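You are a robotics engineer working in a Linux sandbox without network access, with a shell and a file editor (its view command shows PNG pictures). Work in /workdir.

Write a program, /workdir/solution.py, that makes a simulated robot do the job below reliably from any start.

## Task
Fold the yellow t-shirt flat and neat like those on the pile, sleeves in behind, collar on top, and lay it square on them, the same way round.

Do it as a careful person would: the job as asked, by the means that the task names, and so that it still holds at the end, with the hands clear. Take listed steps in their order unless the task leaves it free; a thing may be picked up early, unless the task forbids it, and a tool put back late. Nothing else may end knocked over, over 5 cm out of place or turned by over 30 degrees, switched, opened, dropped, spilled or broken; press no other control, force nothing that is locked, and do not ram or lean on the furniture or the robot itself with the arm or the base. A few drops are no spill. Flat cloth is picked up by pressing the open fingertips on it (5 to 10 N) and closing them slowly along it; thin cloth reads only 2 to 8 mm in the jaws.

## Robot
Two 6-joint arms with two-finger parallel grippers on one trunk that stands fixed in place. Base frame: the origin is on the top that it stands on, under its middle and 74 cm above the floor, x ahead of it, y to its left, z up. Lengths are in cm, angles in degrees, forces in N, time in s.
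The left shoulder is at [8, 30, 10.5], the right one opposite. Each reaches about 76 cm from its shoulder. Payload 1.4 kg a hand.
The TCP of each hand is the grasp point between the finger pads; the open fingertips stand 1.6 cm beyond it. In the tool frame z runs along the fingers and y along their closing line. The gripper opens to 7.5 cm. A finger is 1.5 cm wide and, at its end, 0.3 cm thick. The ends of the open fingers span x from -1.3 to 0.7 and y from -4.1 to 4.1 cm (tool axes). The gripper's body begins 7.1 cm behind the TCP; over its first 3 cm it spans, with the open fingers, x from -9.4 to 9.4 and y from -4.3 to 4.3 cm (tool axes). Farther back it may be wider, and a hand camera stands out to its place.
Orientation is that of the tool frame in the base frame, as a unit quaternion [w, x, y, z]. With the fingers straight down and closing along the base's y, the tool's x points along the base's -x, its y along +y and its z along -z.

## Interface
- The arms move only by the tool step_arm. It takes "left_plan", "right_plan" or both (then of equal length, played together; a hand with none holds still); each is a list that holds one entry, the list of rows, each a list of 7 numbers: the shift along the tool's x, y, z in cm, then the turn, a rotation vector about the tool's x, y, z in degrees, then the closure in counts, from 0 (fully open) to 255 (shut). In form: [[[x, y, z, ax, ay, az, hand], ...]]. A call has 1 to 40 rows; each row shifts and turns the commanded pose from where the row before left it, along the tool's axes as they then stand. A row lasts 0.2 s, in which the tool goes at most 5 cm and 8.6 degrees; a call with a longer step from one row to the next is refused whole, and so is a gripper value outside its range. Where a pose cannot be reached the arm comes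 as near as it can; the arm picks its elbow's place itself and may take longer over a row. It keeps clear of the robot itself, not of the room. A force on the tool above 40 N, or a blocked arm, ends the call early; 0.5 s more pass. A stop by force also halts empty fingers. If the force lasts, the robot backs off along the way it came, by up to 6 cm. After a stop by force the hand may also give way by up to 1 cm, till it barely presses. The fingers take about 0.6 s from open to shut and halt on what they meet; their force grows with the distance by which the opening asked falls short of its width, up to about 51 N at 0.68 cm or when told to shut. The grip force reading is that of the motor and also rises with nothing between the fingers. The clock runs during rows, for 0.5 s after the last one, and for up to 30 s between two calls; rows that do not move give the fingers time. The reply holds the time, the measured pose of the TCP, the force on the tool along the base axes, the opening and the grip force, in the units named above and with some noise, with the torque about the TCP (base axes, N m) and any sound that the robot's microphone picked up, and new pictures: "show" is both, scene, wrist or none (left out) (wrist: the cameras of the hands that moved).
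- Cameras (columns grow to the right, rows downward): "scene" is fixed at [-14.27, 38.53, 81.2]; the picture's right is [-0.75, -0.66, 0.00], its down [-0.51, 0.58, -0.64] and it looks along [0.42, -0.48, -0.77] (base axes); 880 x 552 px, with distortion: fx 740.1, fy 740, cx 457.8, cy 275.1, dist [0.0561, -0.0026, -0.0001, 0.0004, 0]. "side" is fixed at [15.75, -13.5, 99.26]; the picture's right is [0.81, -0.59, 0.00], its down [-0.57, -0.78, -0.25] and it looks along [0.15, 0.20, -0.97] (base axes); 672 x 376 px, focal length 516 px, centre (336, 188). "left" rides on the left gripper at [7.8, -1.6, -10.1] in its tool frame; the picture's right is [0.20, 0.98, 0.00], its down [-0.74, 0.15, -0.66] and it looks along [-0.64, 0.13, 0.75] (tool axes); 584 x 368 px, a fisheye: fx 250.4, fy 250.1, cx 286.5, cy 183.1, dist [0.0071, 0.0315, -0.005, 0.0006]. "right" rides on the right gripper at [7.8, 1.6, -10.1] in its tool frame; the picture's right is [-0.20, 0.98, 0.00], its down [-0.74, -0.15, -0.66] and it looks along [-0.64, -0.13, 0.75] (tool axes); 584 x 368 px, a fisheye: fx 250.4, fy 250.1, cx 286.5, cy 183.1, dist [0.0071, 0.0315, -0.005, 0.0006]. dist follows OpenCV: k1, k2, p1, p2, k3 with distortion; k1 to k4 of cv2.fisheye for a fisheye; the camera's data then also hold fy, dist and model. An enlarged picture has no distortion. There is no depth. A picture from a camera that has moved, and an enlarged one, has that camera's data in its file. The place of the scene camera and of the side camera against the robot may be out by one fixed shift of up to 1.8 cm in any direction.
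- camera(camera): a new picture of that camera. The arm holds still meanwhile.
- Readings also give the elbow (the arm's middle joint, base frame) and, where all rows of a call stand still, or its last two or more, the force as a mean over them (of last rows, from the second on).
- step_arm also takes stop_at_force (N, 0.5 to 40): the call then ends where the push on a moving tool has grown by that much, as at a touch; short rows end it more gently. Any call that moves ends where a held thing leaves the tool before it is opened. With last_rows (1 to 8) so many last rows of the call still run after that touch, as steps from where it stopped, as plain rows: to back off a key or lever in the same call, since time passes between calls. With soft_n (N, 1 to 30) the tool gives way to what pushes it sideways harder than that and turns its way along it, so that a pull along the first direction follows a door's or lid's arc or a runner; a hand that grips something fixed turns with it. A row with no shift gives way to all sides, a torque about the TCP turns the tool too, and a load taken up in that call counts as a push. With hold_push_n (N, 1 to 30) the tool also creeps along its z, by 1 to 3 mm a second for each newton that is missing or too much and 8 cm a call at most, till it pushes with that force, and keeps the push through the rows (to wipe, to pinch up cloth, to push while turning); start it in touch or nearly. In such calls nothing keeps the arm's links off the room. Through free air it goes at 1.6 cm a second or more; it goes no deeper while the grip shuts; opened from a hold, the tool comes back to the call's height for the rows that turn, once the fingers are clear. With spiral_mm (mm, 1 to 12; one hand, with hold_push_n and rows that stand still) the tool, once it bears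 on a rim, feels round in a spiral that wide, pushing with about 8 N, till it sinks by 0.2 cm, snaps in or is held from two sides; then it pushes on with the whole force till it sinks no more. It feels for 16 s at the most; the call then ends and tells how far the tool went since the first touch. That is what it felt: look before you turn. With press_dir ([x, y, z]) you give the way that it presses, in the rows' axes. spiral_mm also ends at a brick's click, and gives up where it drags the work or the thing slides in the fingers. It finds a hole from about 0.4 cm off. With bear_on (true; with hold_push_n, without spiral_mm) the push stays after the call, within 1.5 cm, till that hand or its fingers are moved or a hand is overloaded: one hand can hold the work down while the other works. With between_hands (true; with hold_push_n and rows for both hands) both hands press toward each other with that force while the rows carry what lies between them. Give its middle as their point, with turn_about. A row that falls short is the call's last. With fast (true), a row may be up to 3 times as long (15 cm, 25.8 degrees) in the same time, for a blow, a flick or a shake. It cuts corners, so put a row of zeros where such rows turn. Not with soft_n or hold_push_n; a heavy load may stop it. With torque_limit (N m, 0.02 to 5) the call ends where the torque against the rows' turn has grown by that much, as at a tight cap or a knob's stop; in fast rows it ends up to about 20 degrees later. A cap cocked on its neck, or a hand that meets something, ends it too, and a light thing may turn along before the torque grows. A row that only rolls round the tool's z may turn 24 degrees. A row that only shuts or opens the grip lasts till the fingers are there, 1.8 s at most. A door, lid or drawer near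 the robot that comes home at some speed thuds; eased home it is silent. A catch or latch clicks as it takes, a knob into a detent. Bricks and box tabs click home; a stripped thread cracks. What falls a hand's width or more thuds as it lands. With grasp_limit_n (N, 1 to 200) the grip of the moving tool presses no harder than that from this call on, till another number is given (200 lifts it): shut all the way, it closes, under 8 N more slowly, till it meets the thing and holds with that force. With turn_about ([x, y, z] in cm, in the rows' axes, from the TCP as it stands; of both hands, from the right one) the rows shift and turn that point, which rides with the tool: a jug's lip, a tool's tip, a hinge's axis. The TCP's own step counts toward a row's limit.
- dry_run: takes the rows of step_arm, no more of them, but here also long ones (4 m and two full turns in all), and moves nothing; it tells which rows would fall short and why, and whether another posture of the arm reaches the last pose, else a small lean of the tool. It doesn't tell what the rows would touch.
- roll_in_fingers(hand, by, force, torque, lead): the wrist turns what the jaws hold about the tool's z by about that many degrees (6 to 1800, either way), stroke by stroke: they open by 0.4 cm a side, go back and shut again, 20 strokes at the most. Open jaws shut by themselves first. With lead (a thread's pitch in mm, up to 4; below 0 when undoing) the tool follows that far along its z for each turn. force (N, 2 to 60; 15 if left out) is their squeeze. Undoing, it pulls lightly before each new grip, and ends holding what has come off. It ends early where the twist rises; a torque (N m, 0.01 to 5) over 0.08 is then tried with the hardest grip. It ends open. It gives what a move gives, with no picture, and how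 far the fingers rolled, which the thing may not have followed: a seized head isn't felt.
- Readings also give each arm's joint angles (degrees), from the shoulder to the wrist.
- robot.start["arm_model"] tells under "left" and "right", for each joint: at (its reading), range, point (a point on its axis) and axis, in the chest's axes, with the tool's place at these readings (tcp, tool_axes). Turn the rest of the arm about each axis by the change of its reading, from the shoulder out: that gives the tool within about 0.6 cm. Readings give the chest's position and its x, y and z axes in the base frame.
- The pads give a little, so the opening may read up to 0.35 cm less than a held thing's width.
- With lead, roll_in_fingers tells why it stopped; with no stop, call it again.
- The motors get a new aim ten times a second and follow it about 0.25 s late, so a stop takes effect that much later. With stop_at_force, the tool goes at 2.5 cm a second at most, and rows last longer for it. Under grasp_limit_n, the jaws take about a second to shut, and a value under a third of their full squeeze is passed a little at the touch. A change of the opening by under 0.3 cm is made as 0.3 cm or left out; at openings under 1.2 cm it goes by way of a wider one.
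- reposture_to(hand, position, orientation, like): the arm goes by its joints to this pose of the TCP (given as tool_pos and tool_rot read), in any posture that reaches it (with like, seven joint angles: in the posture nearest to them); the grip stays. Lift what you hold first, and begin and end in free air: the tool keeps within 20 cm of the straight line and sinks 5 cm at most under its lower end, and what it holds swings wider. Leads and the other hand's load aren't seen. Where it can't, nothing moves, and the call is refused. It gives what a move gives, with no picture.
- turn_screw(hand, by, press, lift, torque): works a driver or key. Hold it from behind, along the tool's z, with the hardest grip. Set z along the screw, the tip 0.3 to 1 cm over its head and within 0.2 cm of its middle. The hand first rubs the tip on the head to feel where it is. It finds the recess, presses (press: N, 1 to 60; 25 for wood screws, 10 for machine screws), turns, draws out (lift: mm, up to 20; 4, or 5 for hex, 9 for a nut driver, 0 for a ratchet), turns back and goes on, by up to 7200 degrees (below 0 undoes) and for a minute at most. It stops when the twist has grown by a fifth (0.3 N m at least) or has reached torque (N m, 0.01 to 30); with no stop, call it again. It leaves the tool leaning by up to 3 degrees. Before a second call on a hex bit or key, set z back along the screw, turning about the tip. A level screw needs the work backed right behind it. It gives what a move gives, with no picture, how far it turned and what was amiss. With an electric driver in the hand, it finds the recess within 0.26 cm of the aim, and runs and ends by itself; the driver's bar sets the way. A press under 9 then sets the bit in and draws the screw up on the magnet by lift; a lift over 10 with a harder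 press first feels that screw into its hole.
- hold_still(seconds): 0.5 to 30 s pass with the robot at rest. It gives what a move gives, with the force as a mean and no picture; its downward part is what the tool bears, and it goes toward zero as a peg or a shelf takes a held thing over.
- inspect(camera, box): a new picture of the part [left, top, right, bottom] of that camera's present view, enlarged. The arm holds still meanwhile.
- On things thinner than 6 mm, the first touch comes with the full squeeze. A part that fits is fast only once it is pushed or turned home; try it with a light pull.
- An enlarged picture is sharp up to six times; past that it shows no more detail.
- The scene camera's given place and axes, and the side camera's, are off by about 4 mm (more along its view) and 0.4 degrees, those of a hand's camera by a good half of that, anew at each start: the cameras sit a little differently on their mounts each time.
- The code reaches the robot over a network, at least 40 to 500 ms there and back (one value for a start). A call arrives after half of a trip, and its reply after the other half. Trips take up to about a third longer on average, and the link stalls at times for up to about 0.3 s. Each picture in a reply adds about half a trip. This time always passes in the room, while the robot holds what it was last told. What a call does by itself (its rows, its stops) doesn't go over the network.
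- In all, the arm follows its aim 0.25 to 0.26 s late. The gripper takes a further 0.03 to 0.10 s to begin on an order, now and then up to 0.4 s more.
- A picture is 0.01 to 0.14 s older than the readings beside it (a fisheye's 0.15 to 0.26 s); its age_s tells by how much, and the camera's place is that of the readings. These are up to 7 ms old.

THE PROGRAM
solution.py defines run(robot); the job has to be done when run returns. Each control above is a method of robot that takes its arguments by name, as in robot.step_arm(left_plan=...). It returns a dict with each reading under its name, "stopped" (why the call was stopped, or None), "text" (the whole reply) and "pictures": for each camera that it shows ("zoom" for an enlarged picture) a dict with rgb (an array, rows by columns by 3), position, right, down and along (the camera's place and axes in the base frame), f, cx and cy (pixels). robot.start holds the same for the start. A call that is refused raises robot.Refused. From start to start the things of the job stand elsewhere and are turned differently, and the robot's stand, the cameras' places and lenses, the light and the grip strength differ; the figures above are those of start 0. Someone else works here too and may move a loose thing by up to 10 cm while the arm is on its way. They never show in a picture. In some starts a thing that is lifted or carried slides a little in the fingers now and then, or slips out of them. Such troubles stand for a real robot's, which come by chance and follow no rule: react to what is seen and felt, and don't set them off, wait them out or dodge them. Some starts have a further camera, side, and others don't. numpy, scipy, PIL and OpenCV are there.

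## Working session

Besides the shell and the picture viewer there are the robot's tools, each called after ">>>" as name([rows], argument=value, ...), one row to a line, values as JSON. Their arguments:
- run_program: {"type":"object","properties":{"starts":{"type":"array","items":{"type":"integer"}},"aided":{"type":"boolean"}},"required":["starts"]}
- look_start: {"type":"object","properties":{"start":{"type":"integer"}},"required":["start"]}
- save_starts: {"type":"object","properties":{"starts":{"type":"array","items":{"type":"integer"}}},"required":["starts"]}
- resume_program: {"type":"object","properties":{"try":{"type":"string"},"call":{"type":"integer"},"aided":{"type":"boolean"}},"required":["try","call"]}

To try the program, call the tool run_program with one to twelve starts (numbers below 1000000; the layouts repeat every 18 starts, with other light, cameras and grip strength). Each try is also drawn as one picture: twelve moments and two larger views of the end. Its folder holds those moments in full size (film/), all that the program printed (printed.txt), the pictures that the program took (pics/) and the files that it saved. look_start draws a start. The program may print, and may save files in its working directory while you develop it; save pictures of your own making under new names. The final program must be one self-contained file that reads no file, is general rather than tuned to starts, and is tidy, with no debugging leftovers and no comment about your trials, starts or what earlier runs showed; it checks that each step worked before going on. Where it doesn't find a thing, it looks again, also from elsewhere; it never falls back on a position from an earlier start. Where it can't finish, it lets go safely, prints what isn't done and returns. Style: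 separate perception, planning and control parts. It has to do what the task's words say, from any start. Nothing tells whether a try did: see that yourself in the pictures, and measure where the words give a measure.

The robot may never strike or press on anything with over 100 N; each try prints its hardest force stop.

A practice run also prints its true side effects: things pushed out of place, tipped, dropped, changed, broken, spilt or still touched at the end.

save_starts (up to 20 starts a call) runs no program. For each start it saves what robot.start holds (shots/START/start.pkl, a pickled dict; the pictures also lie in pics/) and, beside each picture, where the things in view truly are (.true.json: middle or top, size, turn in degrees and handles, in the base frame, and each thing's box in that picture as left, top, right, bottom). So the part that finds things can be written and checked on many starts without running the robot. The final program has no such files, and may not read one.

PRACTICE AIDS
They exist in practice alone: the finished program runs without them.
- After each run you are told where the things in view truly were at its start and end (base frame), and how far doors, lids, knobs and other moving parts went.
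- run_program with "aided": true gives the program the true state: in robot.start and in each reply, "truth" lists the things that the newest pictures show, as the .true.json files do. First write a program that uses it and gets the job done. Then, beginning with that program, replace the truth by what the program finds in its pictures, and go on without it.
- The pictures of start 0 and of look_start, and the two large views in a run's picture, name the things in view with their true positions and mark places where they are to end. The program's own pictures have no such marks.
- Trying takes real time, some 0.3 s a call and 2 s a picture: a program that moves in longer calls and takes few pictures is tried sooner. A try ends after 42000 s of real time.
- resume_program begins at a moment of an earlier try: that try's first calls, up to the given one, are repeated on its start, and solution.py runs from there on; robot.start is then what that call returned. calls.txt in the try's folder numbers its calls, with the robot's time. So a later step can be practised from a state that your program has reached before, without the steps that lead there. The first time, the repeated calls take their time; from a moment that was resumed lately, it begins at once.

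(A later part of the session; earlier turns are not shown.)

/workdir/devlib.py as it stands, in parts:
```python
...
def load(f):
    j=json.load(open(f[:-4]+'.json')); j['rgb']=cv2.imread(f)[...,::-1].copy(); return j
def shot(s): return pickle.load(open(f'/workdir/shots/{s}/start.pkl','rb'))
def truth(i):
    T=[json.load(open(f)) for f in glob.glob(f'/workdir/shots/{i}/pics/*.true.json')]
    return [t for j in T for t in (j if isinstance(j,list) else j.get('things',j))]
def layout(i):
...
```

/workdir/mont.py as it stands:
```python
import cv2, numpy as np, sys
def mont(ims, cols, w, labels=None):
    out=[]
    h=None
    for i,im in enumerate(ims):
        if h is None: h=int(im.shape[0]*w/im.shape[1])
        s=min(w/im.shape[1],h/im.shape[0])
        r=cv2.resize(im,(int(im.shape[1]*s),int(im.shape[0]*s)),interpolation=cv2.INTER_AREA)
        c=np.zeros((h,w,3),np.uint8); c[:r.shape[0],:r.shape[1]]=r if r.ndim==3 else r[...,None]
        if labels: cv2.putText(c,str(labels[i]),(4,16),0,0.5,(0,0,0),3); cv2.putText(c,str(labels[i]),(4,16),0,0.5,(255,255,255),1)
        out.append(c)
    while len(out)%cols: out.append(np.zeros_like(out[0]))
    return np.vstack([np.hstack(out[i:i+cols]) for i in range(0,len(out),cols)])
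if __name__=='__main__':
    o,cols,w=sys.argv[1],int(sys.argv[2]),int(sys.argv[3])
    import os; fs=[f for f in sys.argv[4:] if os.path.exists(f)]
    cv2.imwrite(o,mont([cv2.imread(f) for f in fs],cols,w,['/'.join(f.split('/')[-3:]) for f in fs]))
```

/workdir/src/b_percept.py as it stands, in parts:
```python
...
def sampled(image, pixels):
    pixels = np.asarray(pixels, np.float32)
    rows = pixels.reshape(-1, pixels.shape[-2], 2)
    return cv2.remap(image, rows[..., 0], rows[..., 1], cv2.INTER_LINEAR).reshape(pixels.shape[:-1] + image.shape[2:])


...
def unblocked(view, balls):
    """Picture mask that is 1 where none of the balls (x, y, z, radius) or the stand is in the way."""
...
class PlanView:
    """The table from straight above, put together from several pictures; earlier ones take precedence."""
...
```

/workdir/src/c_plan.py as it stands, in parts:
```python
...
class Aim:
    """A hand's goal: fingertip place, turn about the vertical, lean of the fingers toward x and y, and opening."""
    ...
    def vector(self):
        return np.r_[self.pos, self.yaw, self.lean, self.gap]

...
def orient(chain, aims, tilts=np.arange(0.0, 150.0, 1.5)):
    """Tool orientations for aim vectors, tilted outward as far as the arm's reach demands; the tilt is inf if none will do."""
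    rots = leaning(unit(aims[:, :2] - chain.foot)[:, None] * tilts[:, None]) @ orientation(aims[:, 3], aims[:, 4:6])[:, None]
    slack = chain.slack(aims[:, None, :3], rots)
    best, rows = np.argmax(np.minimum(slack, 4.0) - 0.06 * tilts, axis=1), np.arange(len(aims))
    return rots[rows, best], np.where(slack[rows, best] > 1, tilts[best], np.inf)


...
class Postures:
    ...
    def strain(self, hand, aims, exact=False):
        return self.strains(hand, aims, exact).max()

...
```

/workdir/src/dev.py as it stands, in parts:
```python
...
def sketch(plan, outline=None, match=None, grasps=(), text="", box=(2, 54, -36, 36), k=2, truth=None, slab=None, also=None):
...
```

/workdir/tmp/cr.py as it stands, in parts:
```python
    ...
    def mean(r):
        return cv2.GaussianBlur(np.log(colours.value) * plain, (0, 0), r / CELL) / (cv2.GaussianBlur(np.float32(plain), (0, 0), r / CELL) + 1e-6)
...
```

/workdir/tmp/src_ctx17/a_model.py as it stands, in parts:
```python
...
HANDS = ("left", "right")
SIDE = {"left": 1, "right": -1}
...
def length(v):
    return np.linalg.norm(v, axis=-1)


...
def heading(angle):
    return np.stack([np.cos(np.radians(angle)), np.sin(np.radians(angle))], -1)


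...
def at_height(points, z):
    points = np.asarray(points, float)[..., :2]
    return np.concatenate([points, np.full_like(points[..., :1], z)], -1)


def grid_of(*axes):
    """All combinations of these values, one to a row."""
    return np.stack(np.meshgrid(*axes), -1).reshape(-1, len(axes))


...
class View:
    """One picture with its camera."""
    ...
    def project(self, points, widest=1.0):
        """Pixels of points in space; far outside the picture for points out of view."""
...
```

View /workdir/tmp/a.jpg

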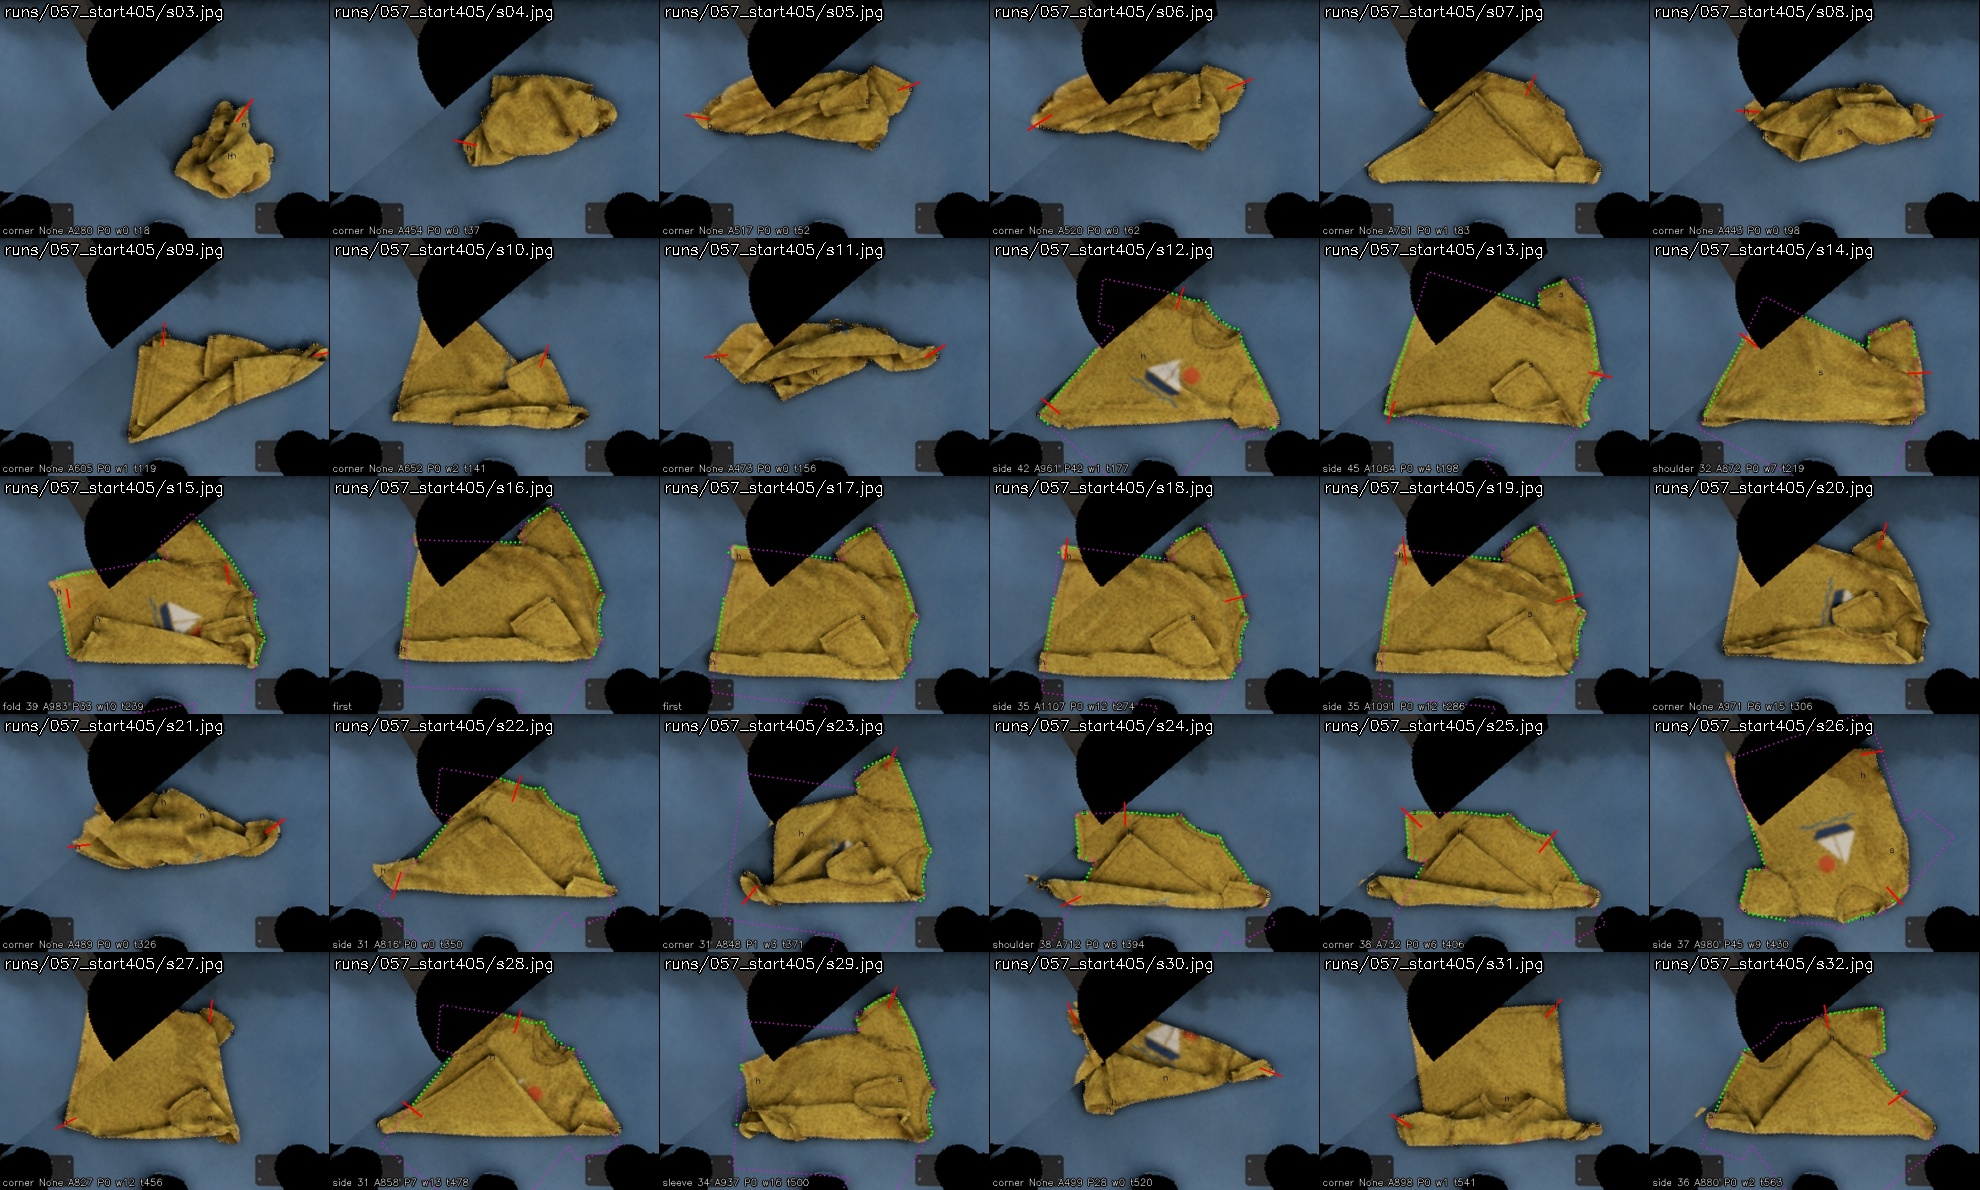

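```bash
cd /workdir && ls runs/057_start405/pics | head -30; cat runs/057_start405/pics/*scene*.json | head -c 600; python mont.py tmp/a.jpg 2 900 $(ls runs/057_start405/pics/*.png | grep -E "scene|side" | sed -n 31,32p); cat src/b_percept.py | sed -n 1,140p
```

```text
000_left.json
000_left.png
000_right.json
000_right.png
000_scene.json
000_scene.png
000_side.json
000_side.png
001_left.json
001_left.png
002_right.json
002_right.png
003_side.json
003_side.png
004_scene.json
004_scene.png
006_side.json
006_side.png
007_scene.json
007_scene.png
008_side.json
008_side.png
009_scene.json
009_scene.png
011_right.json
011_right.png
014_right.json
014_right.png
016_side.json
016_side.png
{"position": [-10.53, -58.93, 70.33], "right": [0.8752, -0.4837, 0.0], "down": [-0.3133, -0.5669, -0.7619], "along": [0.3685, 0.6668, -0.6477], "f": 740.1, "cx": 457.8, "cy": 275.1, "fy": 740.0, "dist": [0.0561, -0.0026, -0.0001, 0.0004, 0], "model": "radial", "age_s": 0.069}{"position": [-10.53, -58.93, 70.33], "right": [0.8752, -0.4837, 0.0], "down": [-0.3133, -0.5669, -0.7619], "along": [0.3685, 0.6668, -0.6477], "f": 740.1, "cx": 457.8, "cy": 275.1, "fy": 740.0, "dist": [0.0561, -0.0026, -0.0001, 0.0004, 0], "model": "radial", "age_s": 0.079}{"position": [-10.53, -58.93, 70.33], "right": [
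# ======================================================================================
# Perception
# ======================================================================================

CELL = 0.25
GRID_ORIGIN = np.array([-20.0, -85.0])
GRID = GRID_ORIGIN + CELL * np.moveaxis(np.indices((340, 680)), 0, -1)
TABLE_TINT = 0.78, 1.21


def sampled(image, pixels):
    pixels = np.asarray(pixels, np.float32)
    rows = pixels.reshape(-1, pixels.shape[-2], 2)
    return cv2.remap(image, rows[..., 0], rows[..., 1], cv2.INTER_LINEAR).reshape(pixels.shape[:-1] + image.shape[2:])


def on_grid(layer, points):
    """Values of a plan-view layer at points of the table plane."""
    cells = np.clip(np.rint((np.asarray(points)[..., :2] - GRID_ORIGIN) / CELL).astype(int), 0, np.array(layer.shape[:2]) - 1)
    return layer[cells[..., 0], cells[..., 1]]


def grown(mask, by):
    """The mask widened by so many cm, or narrowed if that is negative."""
    disc = cv2.getStructuringElement(cv2.MORPH_ELLIPSE, (2 * int(round(abs(by) / CELL)) + 1,) * 2)
    return (cv2.dilate if by > 0 else cv2.erode)(mask.astype(np.uint8), disc) > 0


def largest_patch(mask):
    labels, count = ndimage.label(mask)
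    return labels == 1 + np.argmax(np.bincount(labels.ravel())[1:]) if count else mask


def hull_of(mask):
    corners = cv2.convexHull(cv2.findNonZero(mask.astype(np.uint8)))
    return cv2.fillConvexPoly(np.zeros(mask.shape, np.uint8), corners, 1) > 0


def depth_of(mask):
    """For each cell, how far it lies inside the mask."""
    return CELL * cv2.distanceTransform(mask.astype(np.uint8), cv2.DIST_L2, 5)


def area_of(mask):
    return np.count_nonzero(mask) * CELL ** 2


def balanced(rgb):
    """The picture without its colour cast, judged by the blue table."""
    r, g, b = (rgb[::4, ::4].reshape(-1, 3).astype(np.float32) + 4).T
    table = (r > 0.64 * g) & (r < 0.95 * g) & (b > g) & (b < 1.5 * g) & (b > 1.2 * r) & (g > 45) & (b < 250)
    if table.sum() < 200:
        return rgb
    gain = [TABLE_TINT[0] / np.median(r[table] / g[table]), 1, TABLE_TINT[1] / np.median(b[table] / g[table])]
    return np.clip(rgb * np.float32(gain / np.max(gain)), 0, 255).astype(np.uint8)


class Colours:
    """Colour classes of a picture, from ratios that do not depend on its brightness."""

    def __init__(self, rgb):
        r, g, b = np.moveaxis(cv2.GaussianBlur(rgb.astype(np.float32), (0, 0), 0.7) + 4, -1, 0)
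        self.value = np.maximum(np.maximum(r, g), b)
        self.yellow = (b < 0.58 * g) & (g > 0.62 * r) & (g < 1.06 * r) & (r > 35)
        self.warm = (b < 0.85 * g) & (g > 0.55 * r) & (g < 1.1 * r) & (r > 30)
        self.orange = (g < 0.58 * r) & (b < 0.5 * r) & (r > 60)
        self.teal = (r < 0.65 * g) & (b < 1.14 * g) & (b > 0.72 * g) & (g > 30)
        self.blue = (b > 1.08 * g) & (g > 1.08 * r) & (b > 1.27 * r) & (b > 35)
        self.pale = (b > 0.78 * g) & (r > 0.85 * b) & (g > 0.8 * r)


def camera_shift(view):
    """How far a fixed camera truly stands from its given place, judged by the dark plates under the arms."""
    points, normals = [], []
    for side in (1, -1):
        for x in np.arange(PLATE_X[0] + 0.6, PLATE_X[1] - 0.5, 0.4):
            points += [(x, side * PLATE_Y[0]), (x, side * PLATE_Y[1])]
            normals += [(0, -side), (0, side)]
        for y in np.r_[PLATE_Y[0] + np.arange(0.6, 7, 0.6), PLATE_Y[1] - np.arange(0.6, 7, 0.6)]:
            points += [(PLATE_X[0], side * y), (PLATE_X[1], side * y)]
            normals += [(-1, 0), (1, 0)]
    points, normals = at_height(points, 0.2), at_height(normals, 0.0)
    rgb = view.rgb.astype(np.float32)
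    blue = cv2.GaussianBlur(np.maximum(rgb[..., 2] - rgb[..., 0], 0), (0, 0), 0.7)
    dark = cv2.GaussianBlur((rgb.max(-1) < 110).astype(np.float32), (0, 0), 0.7)
    best = np.zeros(3)
    for span, step, gap in ((3.0, 0.5, 0.5), (0.6, 0.15, 0.25)):
        axis = np.arange(-span, span + 1e-6, step)
        shifts = best + grid_of(axis, axis, axis)
        inner = view.project(points - gap * normals - shifts[:, None])
        outer = view.project(points + gap * normals - shifts[:, None])
        score = (np.maximum(sampled(blue, outer) - sampled(blue, inner), 0) * sampled(dark, inner)).sum(1)
        best = shifts[np.argmax(score / max(score.max(), 1) - 0.004 * (shifts ** 2).sum(1))]
    return best


def unblocked(view, balls):
    """Picture mask that is 1 where none of the balls (x, y, z, radius) or the stand is in the way."""
    mask = view.clear.copy()
    stand = [(x - POLE_LEAN * z, y, z, 0.8 * radius) for x, y, top, radius in POSTS for z in np.arange(0, top + 1, 2.0)]
    for *centre, radius in [*balls, *stand]:
        depth = (centre - view.pos) @ view.axes[2]
        if depth > 1:
            pixel = view.project(centre)
            cv2.circle(mask, (int(pixel[0]), int(pixel[1])), int((radius + 0.7) * view.focal[0] / depth), 0, -1)
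    return mask


class PlanView:
    """The table from straight above, put together from several pictures; earlier ones take precedence."""

    def __init__(self, views, balls, z=0.4):
        self.rgb = np.zeros(GRID.shape[:2] + (3,), np.uint8)
        self.seen = np.zeros(GRID.shape[:2], bool)
        self.z = z
        for view in views:
            self.add(view, balls)

    def add(self, view, balls):
        pixels = view.project(at_height(GRID, self.z))
        new = (sampled(unblocked(view, balls), pixels) > 0.99) & ~self.seen
        self.rgb[new] = sampled(balanced(view.rgb), pixels)[new]
        self.seen |= new


def find_table(plan):
    """Front edge (x), right edge and left edge (y) of the blue top, as far as it is seen."""
    top = grown(grown(Colours(plan.rgb).blue & plan.seen, -1.5), 1.5)
    top &= largest_patch(grown(top, 12))
    edges = []
    for axis, way in ((0, 1), (1, -1), (1, 1)):
        ends = np.where(top, way * GRID[..., axis], -np.inf).max(axis)
        edges.append(way * np.sort(ends)[-int(8 / CELL)])
    return edges


@dataclass
class Outline:
    """The shirt from above: its region, its rim (anticlockwise, in steps of RIM_STEP, at height z) and its print."""
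```

View /workdir/tmp/a.jpg

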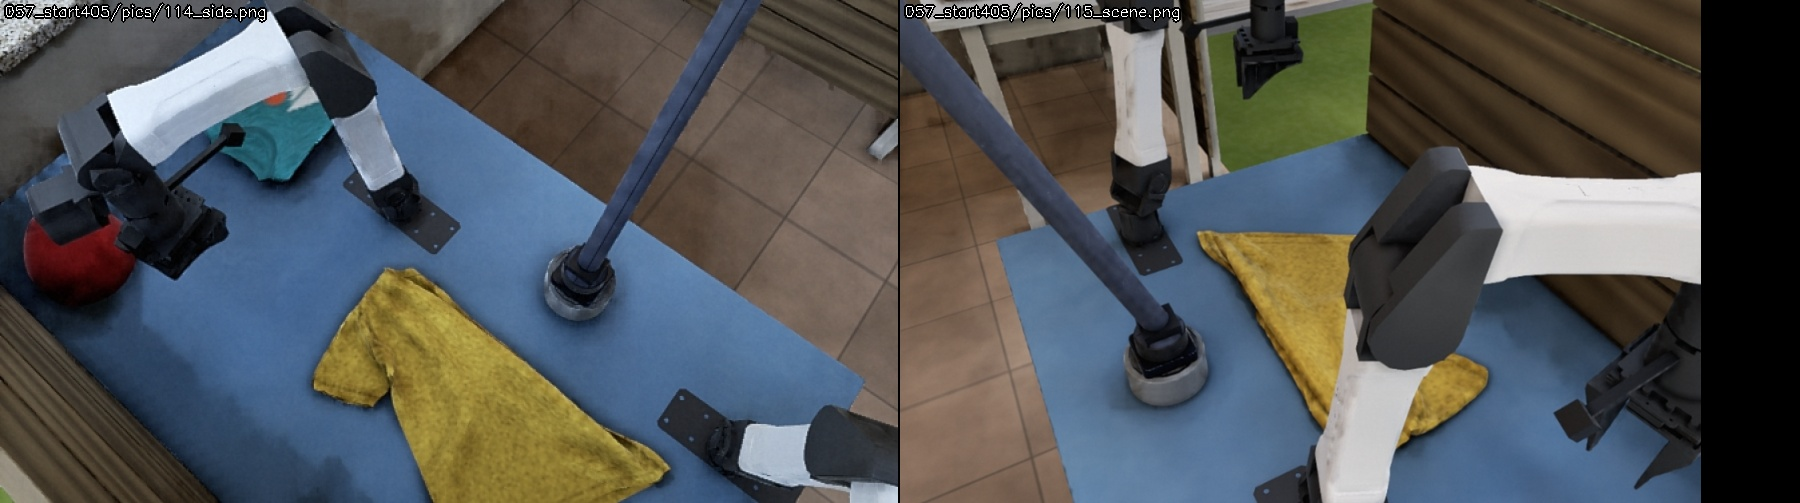

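```bash
cd /workdir && cat devlib.py; cat src/a_model.py
```

```text
import json,cv2,pickle,glob,sys,os,time,numpy as np
for _f in sorted(glob.glob('/workdir/src/[a-d]_*.py')): exec(compile(open(_f).read(),_f,'exec'))
if os.path.exists('/workdir/src/dev.py'): exec(open('/workdir/src/dev.py').read())
from mont import mont
np.set_printoptions(precision=1,suppress=True,linewidth=200)
def load(f):
    j=json.load(open(f[:-4]+'.json')); j['rgb']=cv2.imread(f)[...,::-1].copy(); return j
def shot(s): return pickle.load(open(f'/workdir/shots/{s}/start.pkl','rb'))
def truth(i):
    T=[json.load(open(f)) for f in glob.glob(f'/workdir/shots/{i}/pics/*.true.json')]
    return [t for j in T for t in (j if isinstance(j,list) else j.get('things',j))]
def layout(i):
    st=shot(i); t=[t for t in truth(i) if 'teal' in t['name']][0]
    a=t['yaw']-90; pile=Slab(np.array(t['centre'][:2])-FOLDED_LENGTH/2*heading(a),a)
    ch={h:Chain(h,st['arm_model'][h],np.array(st['chest position'])) for h in HANDS}
    f=f'/workdir/tmp/edges{i}.json'
    if not os.path.exists(f):
        class R: start=st
        arms=Arms(R); json.dump([float(v) for v in find_table(PlanView([View(st["pictures"][n],sh) for n,sh in Eyes(R,arms).shifts.items()],arms.balls(),0.0))],open(f,'w'))
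    site=Site(json.load(open(f)),pile)
    return pile,site,Postures(ch,site)
"""Spread out the yellow t-shirt, fold it like those on the pile and lay it on them.

Lengths are in cm and angles in degrees, in the robot's base frame. The file has four parts:
models (robot, cameras, shirt), perception, planning and control.
"""
import itertools
from copy import copy
from dataclasses import dataclass, replace
from functools import partial

import cv2
import numpy as np
from scipy import ndimage, optimize
from scipy.spatial import cKDTree
from scipy.spatial.transform import Rotation

# ======================================================================================
# Models
# ======================================================================================

HANDS = ("left", "right")
SIDE = {"left": 1, "right": -1}
UP = np.array([0.0, 0.0, 1.0])
FINGERS_DOWN = np.diag([-1.0, 1.0, -1.0])
TIP_IN_TOOL = np.array([-0.3, 0.0, 1.6])
FULL_GAP = 7.5
SHUT_FINGERS = np.array([[x, side * y, z] for side in (1, -1) for x, y, z in
                         ((1.0, 0.6, 1.9), (-1.6, 0.6, 1.9), (1.8, 3.3, -4.5), (-5.0, 3.3, -4.5), (-6.0, 4.8, -7.5), (2.0, 4.8, -10.5))])

# Upright parts of the stand (x, y, height, radius), and the plates under the arms.
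POSTS = np.array([[0, 0, 3, 5.8], [0, 0, 70, 2.5], [6, 30, 10, 6.0], [6, -30, 10, 6.0]])
POLE_LEAN = 0.16
PLATE_X, PLATE_Y = (2.4, 9.6), (20.0, 40.0)

# Balls (x, y, z, radius) that enclose the left hand's fingers, body and camera, in the tool frame.
FINGER_BALLS = 4
HAND_BALLS = np.array([[-0.3, 2.5, -0.5, 1.8], [-0.3, -2.5, -0.5, 1.8], [-2.5, 3, -5.2, 2.8], [-2.5, -3, -5.2, 2.8],
                       [-4.4, 2.8, -8.4, 3.6], [-4.4, -2.8, -8.4, 3.6], [-4.4, 0, -13, 3.4],
                       [2.5, -0.9, -11.6, 1.6], [8.8, -1.7, -11.4, 2.2]])


def length(v):
    return np.linalg.norm(v, axis=-1)


def unit(v):
    return np.asarray(v, float) / np.maximum(length(v), 1e-9)[..., None]


def angle_of(v):
    return np.degrees(np.arctan2(v[..., 1], v[..., 0]))


def heading(angle):
    return np.stack([np.cos(np.radians(angle)), np.sin(np.radians(angle))], -1)


def wrapped(angle, period=360.0):
    return (angle + period / 2) % period - period / 2


def turned(points, angle):
    """Plane points turned about the origin."""
    points = np.asarray(points, float)
    return points[..., :1] * heading(angle) + points[..., 1:2] * heading(angle + 90)


def at_height(points, z):
    points = np.asarray(points, float)[..., :2]
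    return np.concatenate([points, np.full_like(points[..., :1], z)], -1)


def grid_of(*axes):
    """All combinations of these values, one to a row."""
    return np.stack(np.meshgrid(*axes), -1).reshape(-1, len(axes))


def matrix_of(quaternion):
    return Rotation.from_quat(np.roll(quaternion, -1)).as_matrix()


def plate_gap(points):
    """How far points of the table plane lie from the plates under the arms; negative on them."""
    plate = np.array([PLATE_X, PLATE_Y])
    beyond = abs(np.stack([points[..., 0], abs(points[..., 1])], -1) - plate.mean(1)) - np.ptp(plate, axis=1) / 2
    return length(np.maximum(beyond, 0)) + np.minimum(beyond.max(-1), 0)


def resampled(line, step):
    """Points at even steps along a polyline."""
    line = np.asarray(line, float)
    run = np.r_[0, np.cumsum(length(np.diff(line, axis=0)))]
    count = max(int(round(run[-1] / step)), 2)
    stops = (np.arange(count) + 0.5) * run[-1] / count
    return np.stack([np.interp(stops, run, column) for column in line.T], -1)


class Chain:
    """Closed-form kinematics and rough shape of one arm. Poses are given at the fingertips."""

    def __init__(self, hand, model, chest):
        live = [i for i, axis in enumerate(model["axis"]) if np.any(axis)]
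        point, axis = np.array(model["point"])[live] + chest, unit(np.array(model["axis"])[live])
        tool = Rotation.from_matrix(np.array(model["tool_axes"]).T).as_matrix()
        tip = np.array(model["tcp"]) + chest + tool @ TIP_IN_TOOL
        wrist = point[5] + axis[5] * ((point[4] - point[5]) @ axis[5])
        self.range = np.array(model["range"])[live]
        self.foot = point[0, :2]
        self.shoulder = length((point[1] - point[0])[:2]), point[1, 2]
        self.links = length(np.diff([*point[1:4], wrist], axis=0))
        self.wrist_in_tool = tool.T @ (wrist - tip)
        self.hand_balls = HAND_BALLS[:, :3] * [1, SIDE[hand], 1] - TIP_IN_TOOL
        self.radii = np.r_[HAND_BALLS[:, 3], 3.8, 4.0, 4.4, 3.8, 3.8, 4.4, 5.5, 3.8, 3.8, 3.8, 4.2]
        self.sign = np.sign([axis[0, 2], 1, 1, 1, np.cross(axis[4], tool[:, 2]) @ axis[3], -axis[5] @ tool[:, 2]])
        self.zero = np.array(model["at"])[live] - self._solve(tip, tool)[0]

    def _solve(self, tip, rot):
        """Joint angles and the places of the joints from wrist to shoulder; NaN where out of reach."""
        wrist = tip + rot @ self.wrist_in_tool
        flat = wrist[..., :2] - self.foot
        out = at_height(unit(flat), 0.0)
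        along = rot[..., 2]
        pitch = np.arctan2((along * out).sum(-1), along[..., 2]) % (2 * np.pi)
        swing = np.arcsin(np.clip(along[..., 1] * out[..., 0] - along[..., 0] * out[..., 1], -1, 1))

        def ray(tilt):
            return out * np.sin(tilt)[..., None] + UP * np.cos(tilt)[..., None]

        hinge = ray(pitch + np.pi / 2)
        roll = np.arctan2((rot[..., 1] * hinge).sum(-1), (rot[..., 0] * hinge).sum(-1))
        a, b, c = self.links
        r = length(flat) - self.shoulder[0] - c * np.sin(pitch)
        z = wrist[..., 2] - self.shoulder[1] - c * np.cos(pitch)
        with np.errstate(invalid="ignore"):
            elbow = np.arccos((r * r + z * z - a * a - b * b) / (2 * a * b))
        upper = np.arctan2(r, z) - np.arctan2(b * np.sin(elbow), a + b * np.cos(elbow))
        angles = np.stack([np.arctan2(flat[..., 1], flat[..., 0]), upper, elbow, pitch - upper - elbow, swing, roll], -1)
        shoulder = at_height(self.foot, self.shoulder[1]) + self.shoulder[0] * out
        places = wrist, wrist - 5.5 * hinge, wrist - c * ray(pitch), shoulder + a * ray(upper), shoulder
        return np.degrees(angles) * self.sign, places, ray(upper + elbow - np.pi / 2)

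    def slack(self, tip, rot):
        """Degrees left to the nearest joint limit; negative where a pose is out of reach."""
        angles = self._solve(tip, rot)[0]
        room = np.minimum(angles + self.zero - self.range[:, 0], self.range[:, 1] - angles - self.zero).min(-1)
        return np.nan_to_num(np.minimum(room, (angles[..., 2] - 14) / 3), nan=-99.0)

    def balls(self, tip, rot, gap=FULL_GAP):
        """Centres of the balls that enclose hand and arm."""
        _, (wrist, motor, end, elbow, shoulder), crest = self._solve(tip, rot)
        links = (end, elbow + 5 * crest), (elbow, shoulder)
        arm = [wrist, motor] + [a + share * (b - a) for a, b in links for share in (0, 0.25, 0.5, 0.75)] + [shoulder]
        inward = np.sign(self.hand_balls) * [0, 1, 0] * (np.arange(len(HAND_BALLS)) < FINGER_BALLS)[:, None]
        closed = np.minimum((FULL_GAP - np.asarray(gap)) / 2, 2.3)[..., None, None]
        hand = tip[..., None, :] + (self.hand_balls - closed * inward) @ np.swapaxes(rot, -1, -2)
        return np.concatenate([hand, np.stack(arm, -2)], -2)

    def clearance(self, balls):
        """Least gap of hand and forearm to the stand, and of the hand to its own upper arm."""
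        hand, free = len(HAND_BALLS), len(self.radii) - 4
        offset = balls[..., :free, None, :] - POSTS[:, :3]
        offset[..., 2] = np.maximum(offset[..., 2], 0)
        stand = length(offset) - POSTS[:, 3] - self.radii[:free, None]
        own = length(balls[..., :hand, None, :] - balls[..., None, free:, :]) - self.radii[:hand, None] - self.radii[free:]
        return np.minimum(stand.min((-2, -1)), own.min((-2, -1)))

    def bearing(self, point):
        return angle_of(np.asarray(point, float)[..., :2] - self.foot)


class View:
    """One picture with its camera."""

    def __init__(self, picture, shift=0.0):
        self.rgb = picture["rgb"]
        self.pos = np.array(picture["position"], float) + shift
        self.axes = np.array([picture["right"], picture["down"], picture["along"]], float)
        self.focal = np.array([picture["f"], picture.get("fy", picture["f"])], float)
        self.centre = np.array([picture["cx"], picture["cy"]], float)
        self.dist = np.array(picture.get("dist", np.zeros(5)), float)
        self.fisheye = picture.get("model") == "fisheye"
        self.clear = np.ones(self.rgb.shape[:2], np.float32)

    def block(self, corners):
        """Marks as hidden what lies behind the solid with these corners."""
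        pixels = self.project(corners, np.pi / 2)
        cv2.fillConvexPoly(self.clear, cv2.convexHull(np.rint(pixels).astype(np.int32)), 0)

    def moved(self, pivot, rot, place):
        """The same picture, with its camera turned about a point and carried along with it to a new place."""
        view = copy(self)
        view.pos, view.axes = place + rot @ (self.pos - pivot), self.axes @ rot.T
        return view

    def corrected(self, change):
        """The same picture, with a rotation vector and a shift added to its camera's pose."""
        return self.moved(self.pos, Rotation.from_rotvec(change[:3], degrees=True).as_matrix(), self.pos + change[3:])

    def project(self, points, widest=1.0):
        """Pixels of points in space; far outside the picture for points out of view."""
        d = (np.asarray(points, float) - self.pos) @ self.axes.T
        k = self.dist
        if self.fisheye:
            r = np.maximum(length(d[..., :2]), 1e-9)
            a = np.arctan2(r, d[..., 2])
            a2 = a * a
            xy = d[..., :2] * (a * (1 + a2 * (k[0] + a2 * (k[1] + a2 * (k[2] + a2 * k[3])))) / r)[..., None]
            ahead = a < widest
        else:
            x, y = np.moveaxis(d[..., :2] / np.maximum(d[..., 2:], 1), -1, 0)
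            r2 = np.minimum(x * x + y * y, 4)
            s = 1 + r2 * (k[0] + r2 * (k[1] + r2 * k[4]))
            xy = np.stack([x * s + 2 * k[2] * x * y + k[3] * (r2 + 2 * x * x),
                           y * s + k[2] * (r2 + 2 * y * y) + 2 * k[3] * x * y], -1)
            ahead = d[..., 2] > 1
        return np.where(ahead[..., None], xy * self.focal + self.centre, -1e4)

    def on_plane(self, pixels, z):
        """Where the rays through these pixels meet the level plane at height z."""
        pixels = np.asarray(pixels, float)
        camera = np.array([[self.focal[0], 0, self.centre[0]], [0, self.focal[1], self.centre[1]], [0, 0, 1]])
        undistort = cv2.fisheye.undistortPoints if self.fisheye else cv2.undistortPoints
        rays = at_height(undistort(pixels.reshape(-1, 1, 2), camera, self.dist).reshape(pixels.shape), 1.0) @ self.axes
        return (self.pos + rays * (z - self.pos[2]) / np.minimum(rays[..., 2:], -1e-3))[..., :2]


class Pattern:
    """The rim of a shirt: x runs from the collar down its length, y across from the middle."""

    def __init__(self, half, dip):
        """Takes the edges of one half, from the lower end up to the neck, and the depth of the neckline."""
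        mirrored = [np.array(edge[::-1]) * [1, -1] for edge in half[::-1]]
        end = [mirrored[-1][-1], half[0][0]]
        neck = [NECK, (0.8 * dip, 2.8), (dip, 0.0), (0.8 * dip, -2.8), mirrored[0][0]]
        edges = [resampled(edge, 1.0) for edge in [end, *half, neck, *mirrored]]
        self.middle = np.array([half[0][0][0] / 2, 0.0])
        self.points = np.concatenate(edges)
        self.normals = np.concatenate([turned(unit(np.gradient(edge, axis=0)), -90) for edge in edges])
        self.edge = np.concatenate([np.full(len(edge), i) for i, edge in enumerate(edges)])
        self.corners = np.flatnonzero(self.edge != np.roll(self.edge, 1))
        self.tree = cKDTree(self.points)

    def outside(self, points):
        """How far points lie outside the rim; negative inside it."""
        nearest = self.tree.query(points)[1]
        return ((points - self.points[nearest]) * self.normals[nearest]).sum(-1)


SHIRT_LENGTH, FOLDED_LENGTH, FOLDED_WIDTH = 43.2, 22.9, 18.9
PILE_HEIGHT, PILE_RIM_HEIGHT, PACKET_RIM_HEIGHT = 4.2, 2.8, 1.6
NECK, SLEEVE_TIP, CUFF_END, ARMPIT, HEM = (0.0, 5.1), (11.0, 25.1), (19.1, 19.7), (17.6, 16.2), (SHIRT_LENGTH, 16.2)
PRINT = np.array([17.0, 0.0])
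OPEN = Pattern([[HEM, ARMPIT], [ARMPIT, CUFF_END], [CUFF_END, SLEEVE_TIP], [SLEEVE_TIP, (4.4, 13.5), (1.7, 6.9), NECK]], 1.2)
FOLDED = Pattern([[(FOLDED_LENGTH, FOLDED_WIDTH / 2), (1.8, FOLDED_WIDTH / 2)], [(1.8, FOLDED_WIDTH / 2), NECK]], 0.0)
```

```bash
cd /workdir && cat > tmp/r1.py <<'E'
exec(open('devlib.py').read())
ims=[];lab=[]
for i in range(18):
    st=shot(i); pile,site,P=layout(i)
    views=[View(p) for n,p in st['pictures'].items() if n not in HANDS]
    zone=grid_of(np.arange(12,min(site.front,50),1.5),np.arange(-27,28,1.5)+site.centre[1])
    def balls(h,place,yaw):
        a=Aim(np.array(place)*[1,SIDE[h],1],SIDE[h]*yaw,gap=4.5); ch=P.chains[h]
        rot=orient(ch,a.vector()[None])[0][0]
        return np.c_[ch.balls(a.pos,rot),ch.radii], P.strain(h,[a])
    def seen(b): return np.any([sampled(unblocked(v,b),v.project(at_height(zone,0))[None])[0]>.99 for v in views],0).mean()
    base={h:balls(h,(31,42,14),-10)[0] for h in HANDS}
    s=f"{i} {[ (n,np.round(p['position'])) for n,p in st['pictures'].items() if n not in HANDS]} none {seen([]):.2f} now {seen(np.r_[base['left'],base['right']]):.2f}"
    print(s)
    b=np.r_[base['left'],base['right']]
    pv=PlanView(views,b); ims.append(sketch(pv)); lab.append(i)
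    if seen(b)<0.985:
      for h,o in (HANDS,HANDS[::-1]):
        if seen(base[o])<seen(b)+.005: continue
        for z in (14,25):
          for r in (18,26,34,42):
            print('  ',h,z,r,[ '%d:%.2f/%.0f'%(be,seen(np.r_[base[o],(x:=balls(h,(*(np.array([6,30])+r*heading(be)),z),be-36))[0]]),x[1]) for be in (0,26,45,60,75,90)])
cv2.imwrite('tmp/a.jpg',mont(ims,6,320,lab))
E
python tmp/r1.py
```

```text
0 [('scene', array([-14.,  39.,  81.])), ('side', array([ 16., -14.,  99.]))] none 1.00 now 1.00
1 [('scene', array([  2., -66.,  65.])), ('side', array([  4.,   1., 100.]))] none 1.00 now 1.00
2 [('scene', array([ 13., -53.,  82.])), ('side', array([ 32.,   4., 101.]))] none 1.00 now 1.00
3 [('scene', array([66., 11., 85.])), ('side', array([  7.,  16., 100.]))] none 1.00 now 1.00
4 [('scene', array([ 28., -50.,  84.])), ('side', array([ 17.,   8., 101.]))] none 1.00 now 1.00
5 [('scene', array([-23.,  59.,  60.])), ('side', array([  9.,  -1., 102.]))] none 1.00 now 1.00
6 [('scene', array([ 93., -67.,  79.])), ('side', array([ 0., -5., 98.]))] none 1.00 now 1.00
7 [('scene', array([  9., -53.,  82.])), ('side', array([ 3., 14., 99.]))] none 1.00 now 1.00
8 [('scene', array([-14., -56.,  69.])), ('side', array([ 10.,   4., 101.]))] none 1.00 now 1.00
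9 [('scene', array([23., 47., 87.])), ('side', array([ 28.,  11., 136.]))] none 1.00 now 1.00
10 [('scene', array([-18., -53.,  73.])), ('side', array([ 13.,   8., 103.]))] none 1.00 now 1.00
11 [('scene', array([ 3., 63., 72.])), ('side', array([  2.,  -0., 102.]))] none 1.00 now 1.00
12 [('scene', array([ 14., -83., 102.])), ('side', array([ 11.,  18., 100.]))] none 1.00 now 1.00
13 [('scene', array([ 12., -51.,  82.])), ('side', array([ 16.,  13., 136.]))] none 1.00 now 1.00
14 [('scene', array([76.,  7., 77.])), ('side', array([ 17., -12., 100.]))] none 1.00 now 1.00
15 [('scene', array([68.,  9., 84.])), ('side', array([  5.,  10., 101.]))] none 1.00 now 1.00
16 [('scene', array([ -5., -54.,  76.])), ('side', array([-9.,  6., 96.]))] none 1.00 now 1.00
17 [('scene', array([  6., -65.,  68.])), ('side', array([ 15., -10., 102.]))] none 1.00 now 1.00
```

View /workdir/tmp/a.jpg

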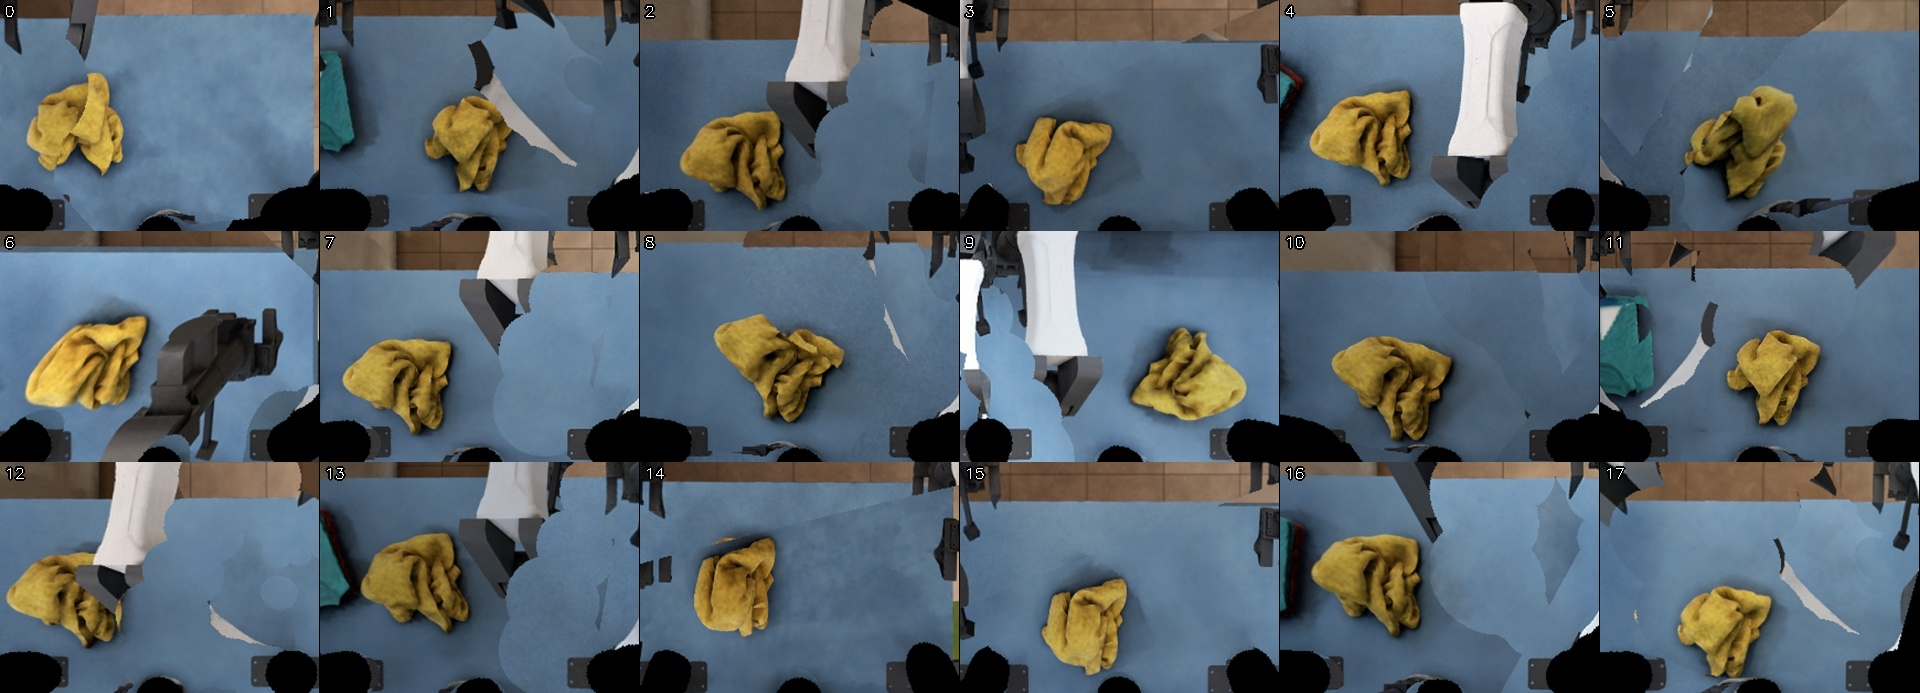

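```bash
cd /workdir && cat > tmp/r2.py <<'E'
exec(open('devlib.py').read())
cams={}
for d in glob.glob('runs/*_start*')+glob.glob('shots/*'):
    try: n=int(d.split('start')[-1].split('/')[-1].split('_')[0])
    except ValueError: continue
    fs=[f for f in (d+'/pics/000_scene.png',d+'/pics/000_side.png') if os.path.exists(f[:-4]+'.json')]
    if fs and n not in cams:
        v=[]
        for f in fs:
            j=json.load(open(f[:-4]+'.json')); j['rgb']=np.zeros((552,880,3) if 'scene' in f else (376,672,3),np.uint8); v.append(View(j))
        cams[n]=v
print(len(cams),'without side',[n for n,v in cams.items() if len(v)<2])
LAY={i:layout(i) for i in range(18)}
def balls(P,h,place,yaw):
    a=Aim(np.array(place)*[1,SIDE[h],1],SIDE[h]*yaw,gap=4.5); ch=P.chains[h]
    rot=orient(ch,a.vector()[None])[0][0]
    return np.c_[ch.balls(a.pos,rot),ch.radii]
if __name__=='__main__':
  res=[]
  for n,views in sorted(cams.items()):
    pile,site,P=LAY[n%18]
    zone=grid_of(np.arange(12,min(site.front,50),1.5),np.arange(-27,28,1.5)+site.centre[1])
    def seen(b,views=views): return np.any([sampled(unblocked(v,b),v.project(at_height(zone,0))[None])[0]>.99 for v in views],0).mean()
    b=np.concatenate([balls(P,h,(31,42,14),-10) for h in HANDS])
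    res.append((n,seen([]),seen(b),seen([],views[:1]),seen(b,views[:1])))
  res=np.array(res); np.set_printoptions(precision=2)
  print(res[res[:,2]<.995]); print(np.percentile(res[:,3],[0,10,25,50,75]),np.percentile(res[:,4],[0,10,25,50,75]))
E
python tmp/r2.py
```

```text
122 without side []
[[139.     1.     0.99   1.     0.68]
 [405.     1.     0.86   0.99   0.55]]
[0.63 0.81 0.95 0.99 1.  ] [0.24 0.38 0.57 0.69 0.76]
```

```bash
cd /workdir && cat > tmp/r3.py <<'E'
__name__='x'
exec(open('tmp/r2.py').read())
from collections import Counter
C=[(r,be,z) for r in (16,21,27,34) for be in (-10,10,26,45,60,75,90) for z in (14,26,40)]
out=[]
for n,views in [(405,cams[405]),(139,cams[139])]+[(n,v[:1]) for n,v in sorted(cams.items())[:24]]:
    pile,site,P=LAY[n%18]
    zone=at_height(grid_of(np.arange(12,min(site.front,50),1.5),np.arange(-27,28,1.5)+site.centre[1]),0)
    def vis(b): return np.array([sampled(unblocked(v,b),v.project(zone)[None])[0]>.99 for v in views])
    V={h:np.array([vis(np.nan_to_num(balls(P,h,(*(np.array([6,30])+r*heading(be)),z),be-36))) for r,be,z in C]) for h in HANDS}
    S=(V['left'][:,None]&V['right'][None]).any(2).mean(-1)
    d=np.array([length(np.r_[np.array([6,30])+r*heading(be),z]-[31,42,14]) for r,be,z in C])
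    i,j=np.unravel_index(np.argmax(S-0.001*(d[:,None]+d)),S.shape); k=C.index((27,26,14))
    print(n,views[0].pos,'free %.2f default %.2f best %.2f'%(vis([]).any(0).mean(),S[k,k],S[i,j]),C[i],C[j])
E
python tmp/r3.py
```

```text
122 without side []
405 [-10.5 -58.9  70.3] free 1.00 default 0.85 best 1.00 (27, 26, 14) (34, 75, 14)
139 [-4.7 52.8 77.1] free 1.00 default 0.99 best 0.99 (27, 26, 14) (27, 26, 14)
0 [-14.3  38.5  81.2] free 0.99 default 0.84 best 0.99 (34, 60, 14) (27, 26, 14)
1 [  2.1 -66.   64.6] free 0.91 default 0.29 best 0.80 (27, 26, 14) (21, -10, 40)
2 [ 13.2 -53.5  82. ] free 1.00 default 0.65 best 1.00 (27, 26, 14) (16, 90, 14)
3 [66.5 11.5 84.8] free 0.78 default 0.78 best 0.78 (27, 26, 14) (27, 26, 14)
4 [ 28.4 -49.6  83.6] free 1.00 default 0.84 best 1.00 (27, 26, 14) (21, 60, 14)
5 [-23.  59.  60.] free 0.97 default 0.71 best 0.76 (34, 26, 14) (27, 26, 14)
6 [ 92.9 -66.6  79.5] free 1.00 default 0.99 best 1.00 (27, 26, 14) (21, 26, 14)
7 [  8.7 -52.7  81.8] free 0.98 default 0.62 best 0.98 (27, 26, 14) (34, 90, 14)
8 [-13.9 -56.3  69.3] free 0.95 default 0.57 best 0.78 (27, 26, 14) (34, 90, 14)
9 [23.1 47.  87.4] free 1.00 default 0.89 best 1.00 (21, 60, 14) (27, 26, 14)
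10 [-18.4 -53.3  73.2] free 0.98 default 0.68 best 0.85 (27, 26, 14) (34, 75, 14)
11 [ 3.4 63.3 72.1] free 1.00 default 0.38 best 0.90 (34, 90, 14) (27, 26, 14)
12 [ 13.8 -83.2 101.8] free 1.00 default 0.55 best 1.00 (27, 26, 14) (21, 90, 14)
13 [ 11.6 -51.5  82.4] free 0.91 default 0.57 best 0.91 (27, 26, 14) (16, 90, 14)
14 [76.4  7.2 77. ] free 0.77 default 0.77 best 0.77 (27, 26, 14) (27, 26, 14)
15 [67.9  9.3 83.9] free 0.73 default 0.73 best 0.73 (27, 26, 14) (27, 26, 14)
16 [ -5.1 -53.9  75.9] free 0.95 default 0.53 best 0.91 (27, 26, 14) (34, 90, 14)
17 [  5.8 -65.2  68.4] free 0.95 default 0.25 best 0.84 (27, 26, 14) (34, 90, 14)
18 [-23.4  41.6  72.6] free 0.99 default 0.80 best 0.99 (34, 75, 14) (27, 26, 14)
19 [ -3.9 -58.5  72. ] free 0.93 default 0.41 best 0.82 (27, 26, 14) (34, 90, 14)
20 [  4.9 -60.4  73.8] free 0.96 default 0.42 best 0.91 (27, 26, 14) (34, 90, 14)
21 [ 4.5 46.9 85.9] free 1.00 default 0.74 best 1.00 (34, 75, 14) (27, 26, 14)
27 [15.3 49.1 86.1] free 1.00 default 0.80 best 1.00 (16, 75, 14) (27, 26, 14)
45 [13.1 58.3 78. ] free 1.00 default 0.57 best 1.00 (16, 90, 14) (27, 26, 14)
```

```bash
cd /workdir && cat > tmp/r4.py <<'E'
exec(open('devlib.py').read())
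for i in range(18):
    T={t['name']:t for t in truth(i)}
    print(i,np.round(json.load(open(f'tmp/edges{i}.json'))),[(n,t.get('centre') or t.get('top'),t.get('size')) for n,t in T.items() if 'shirt' not in n])
E
python tmp/r4.py; python mont.py tmp/a.jpg 6 330 $(ls runs/057_start404/s*.jpg | sed -n 3,38p)
```

```text
0 [ 50. -34.  78.] []
1 [ 50. -45.  76.] []
2 [ 45. -40.  80.] []
3 [ 44. -40.  60.] []
4 [ 50. -44.  75.] []
5 [ 45. -40.  80.] []
6 [ 51. -36.  84.] []
7 [ 45. -40.  80.] []
8 [ 50. -44.  75.] []
9 [ 55. -77.  40.] [('sun cap', [43.0, -64.0, 4.7], [15.3, 21.1, 9.4])]
10 [ 45. -50.  69.] []
11 [ 45. -50.  66.] []
12 [ 46. -41.  81.] []
13 [ 50. -44.  75.] []
14 [ 50. -34.  65.] []
15 [ 45. -40.  78.] []
16 [ 50. -45.  75.] []
17 [ 45. -32.  80.] []
```

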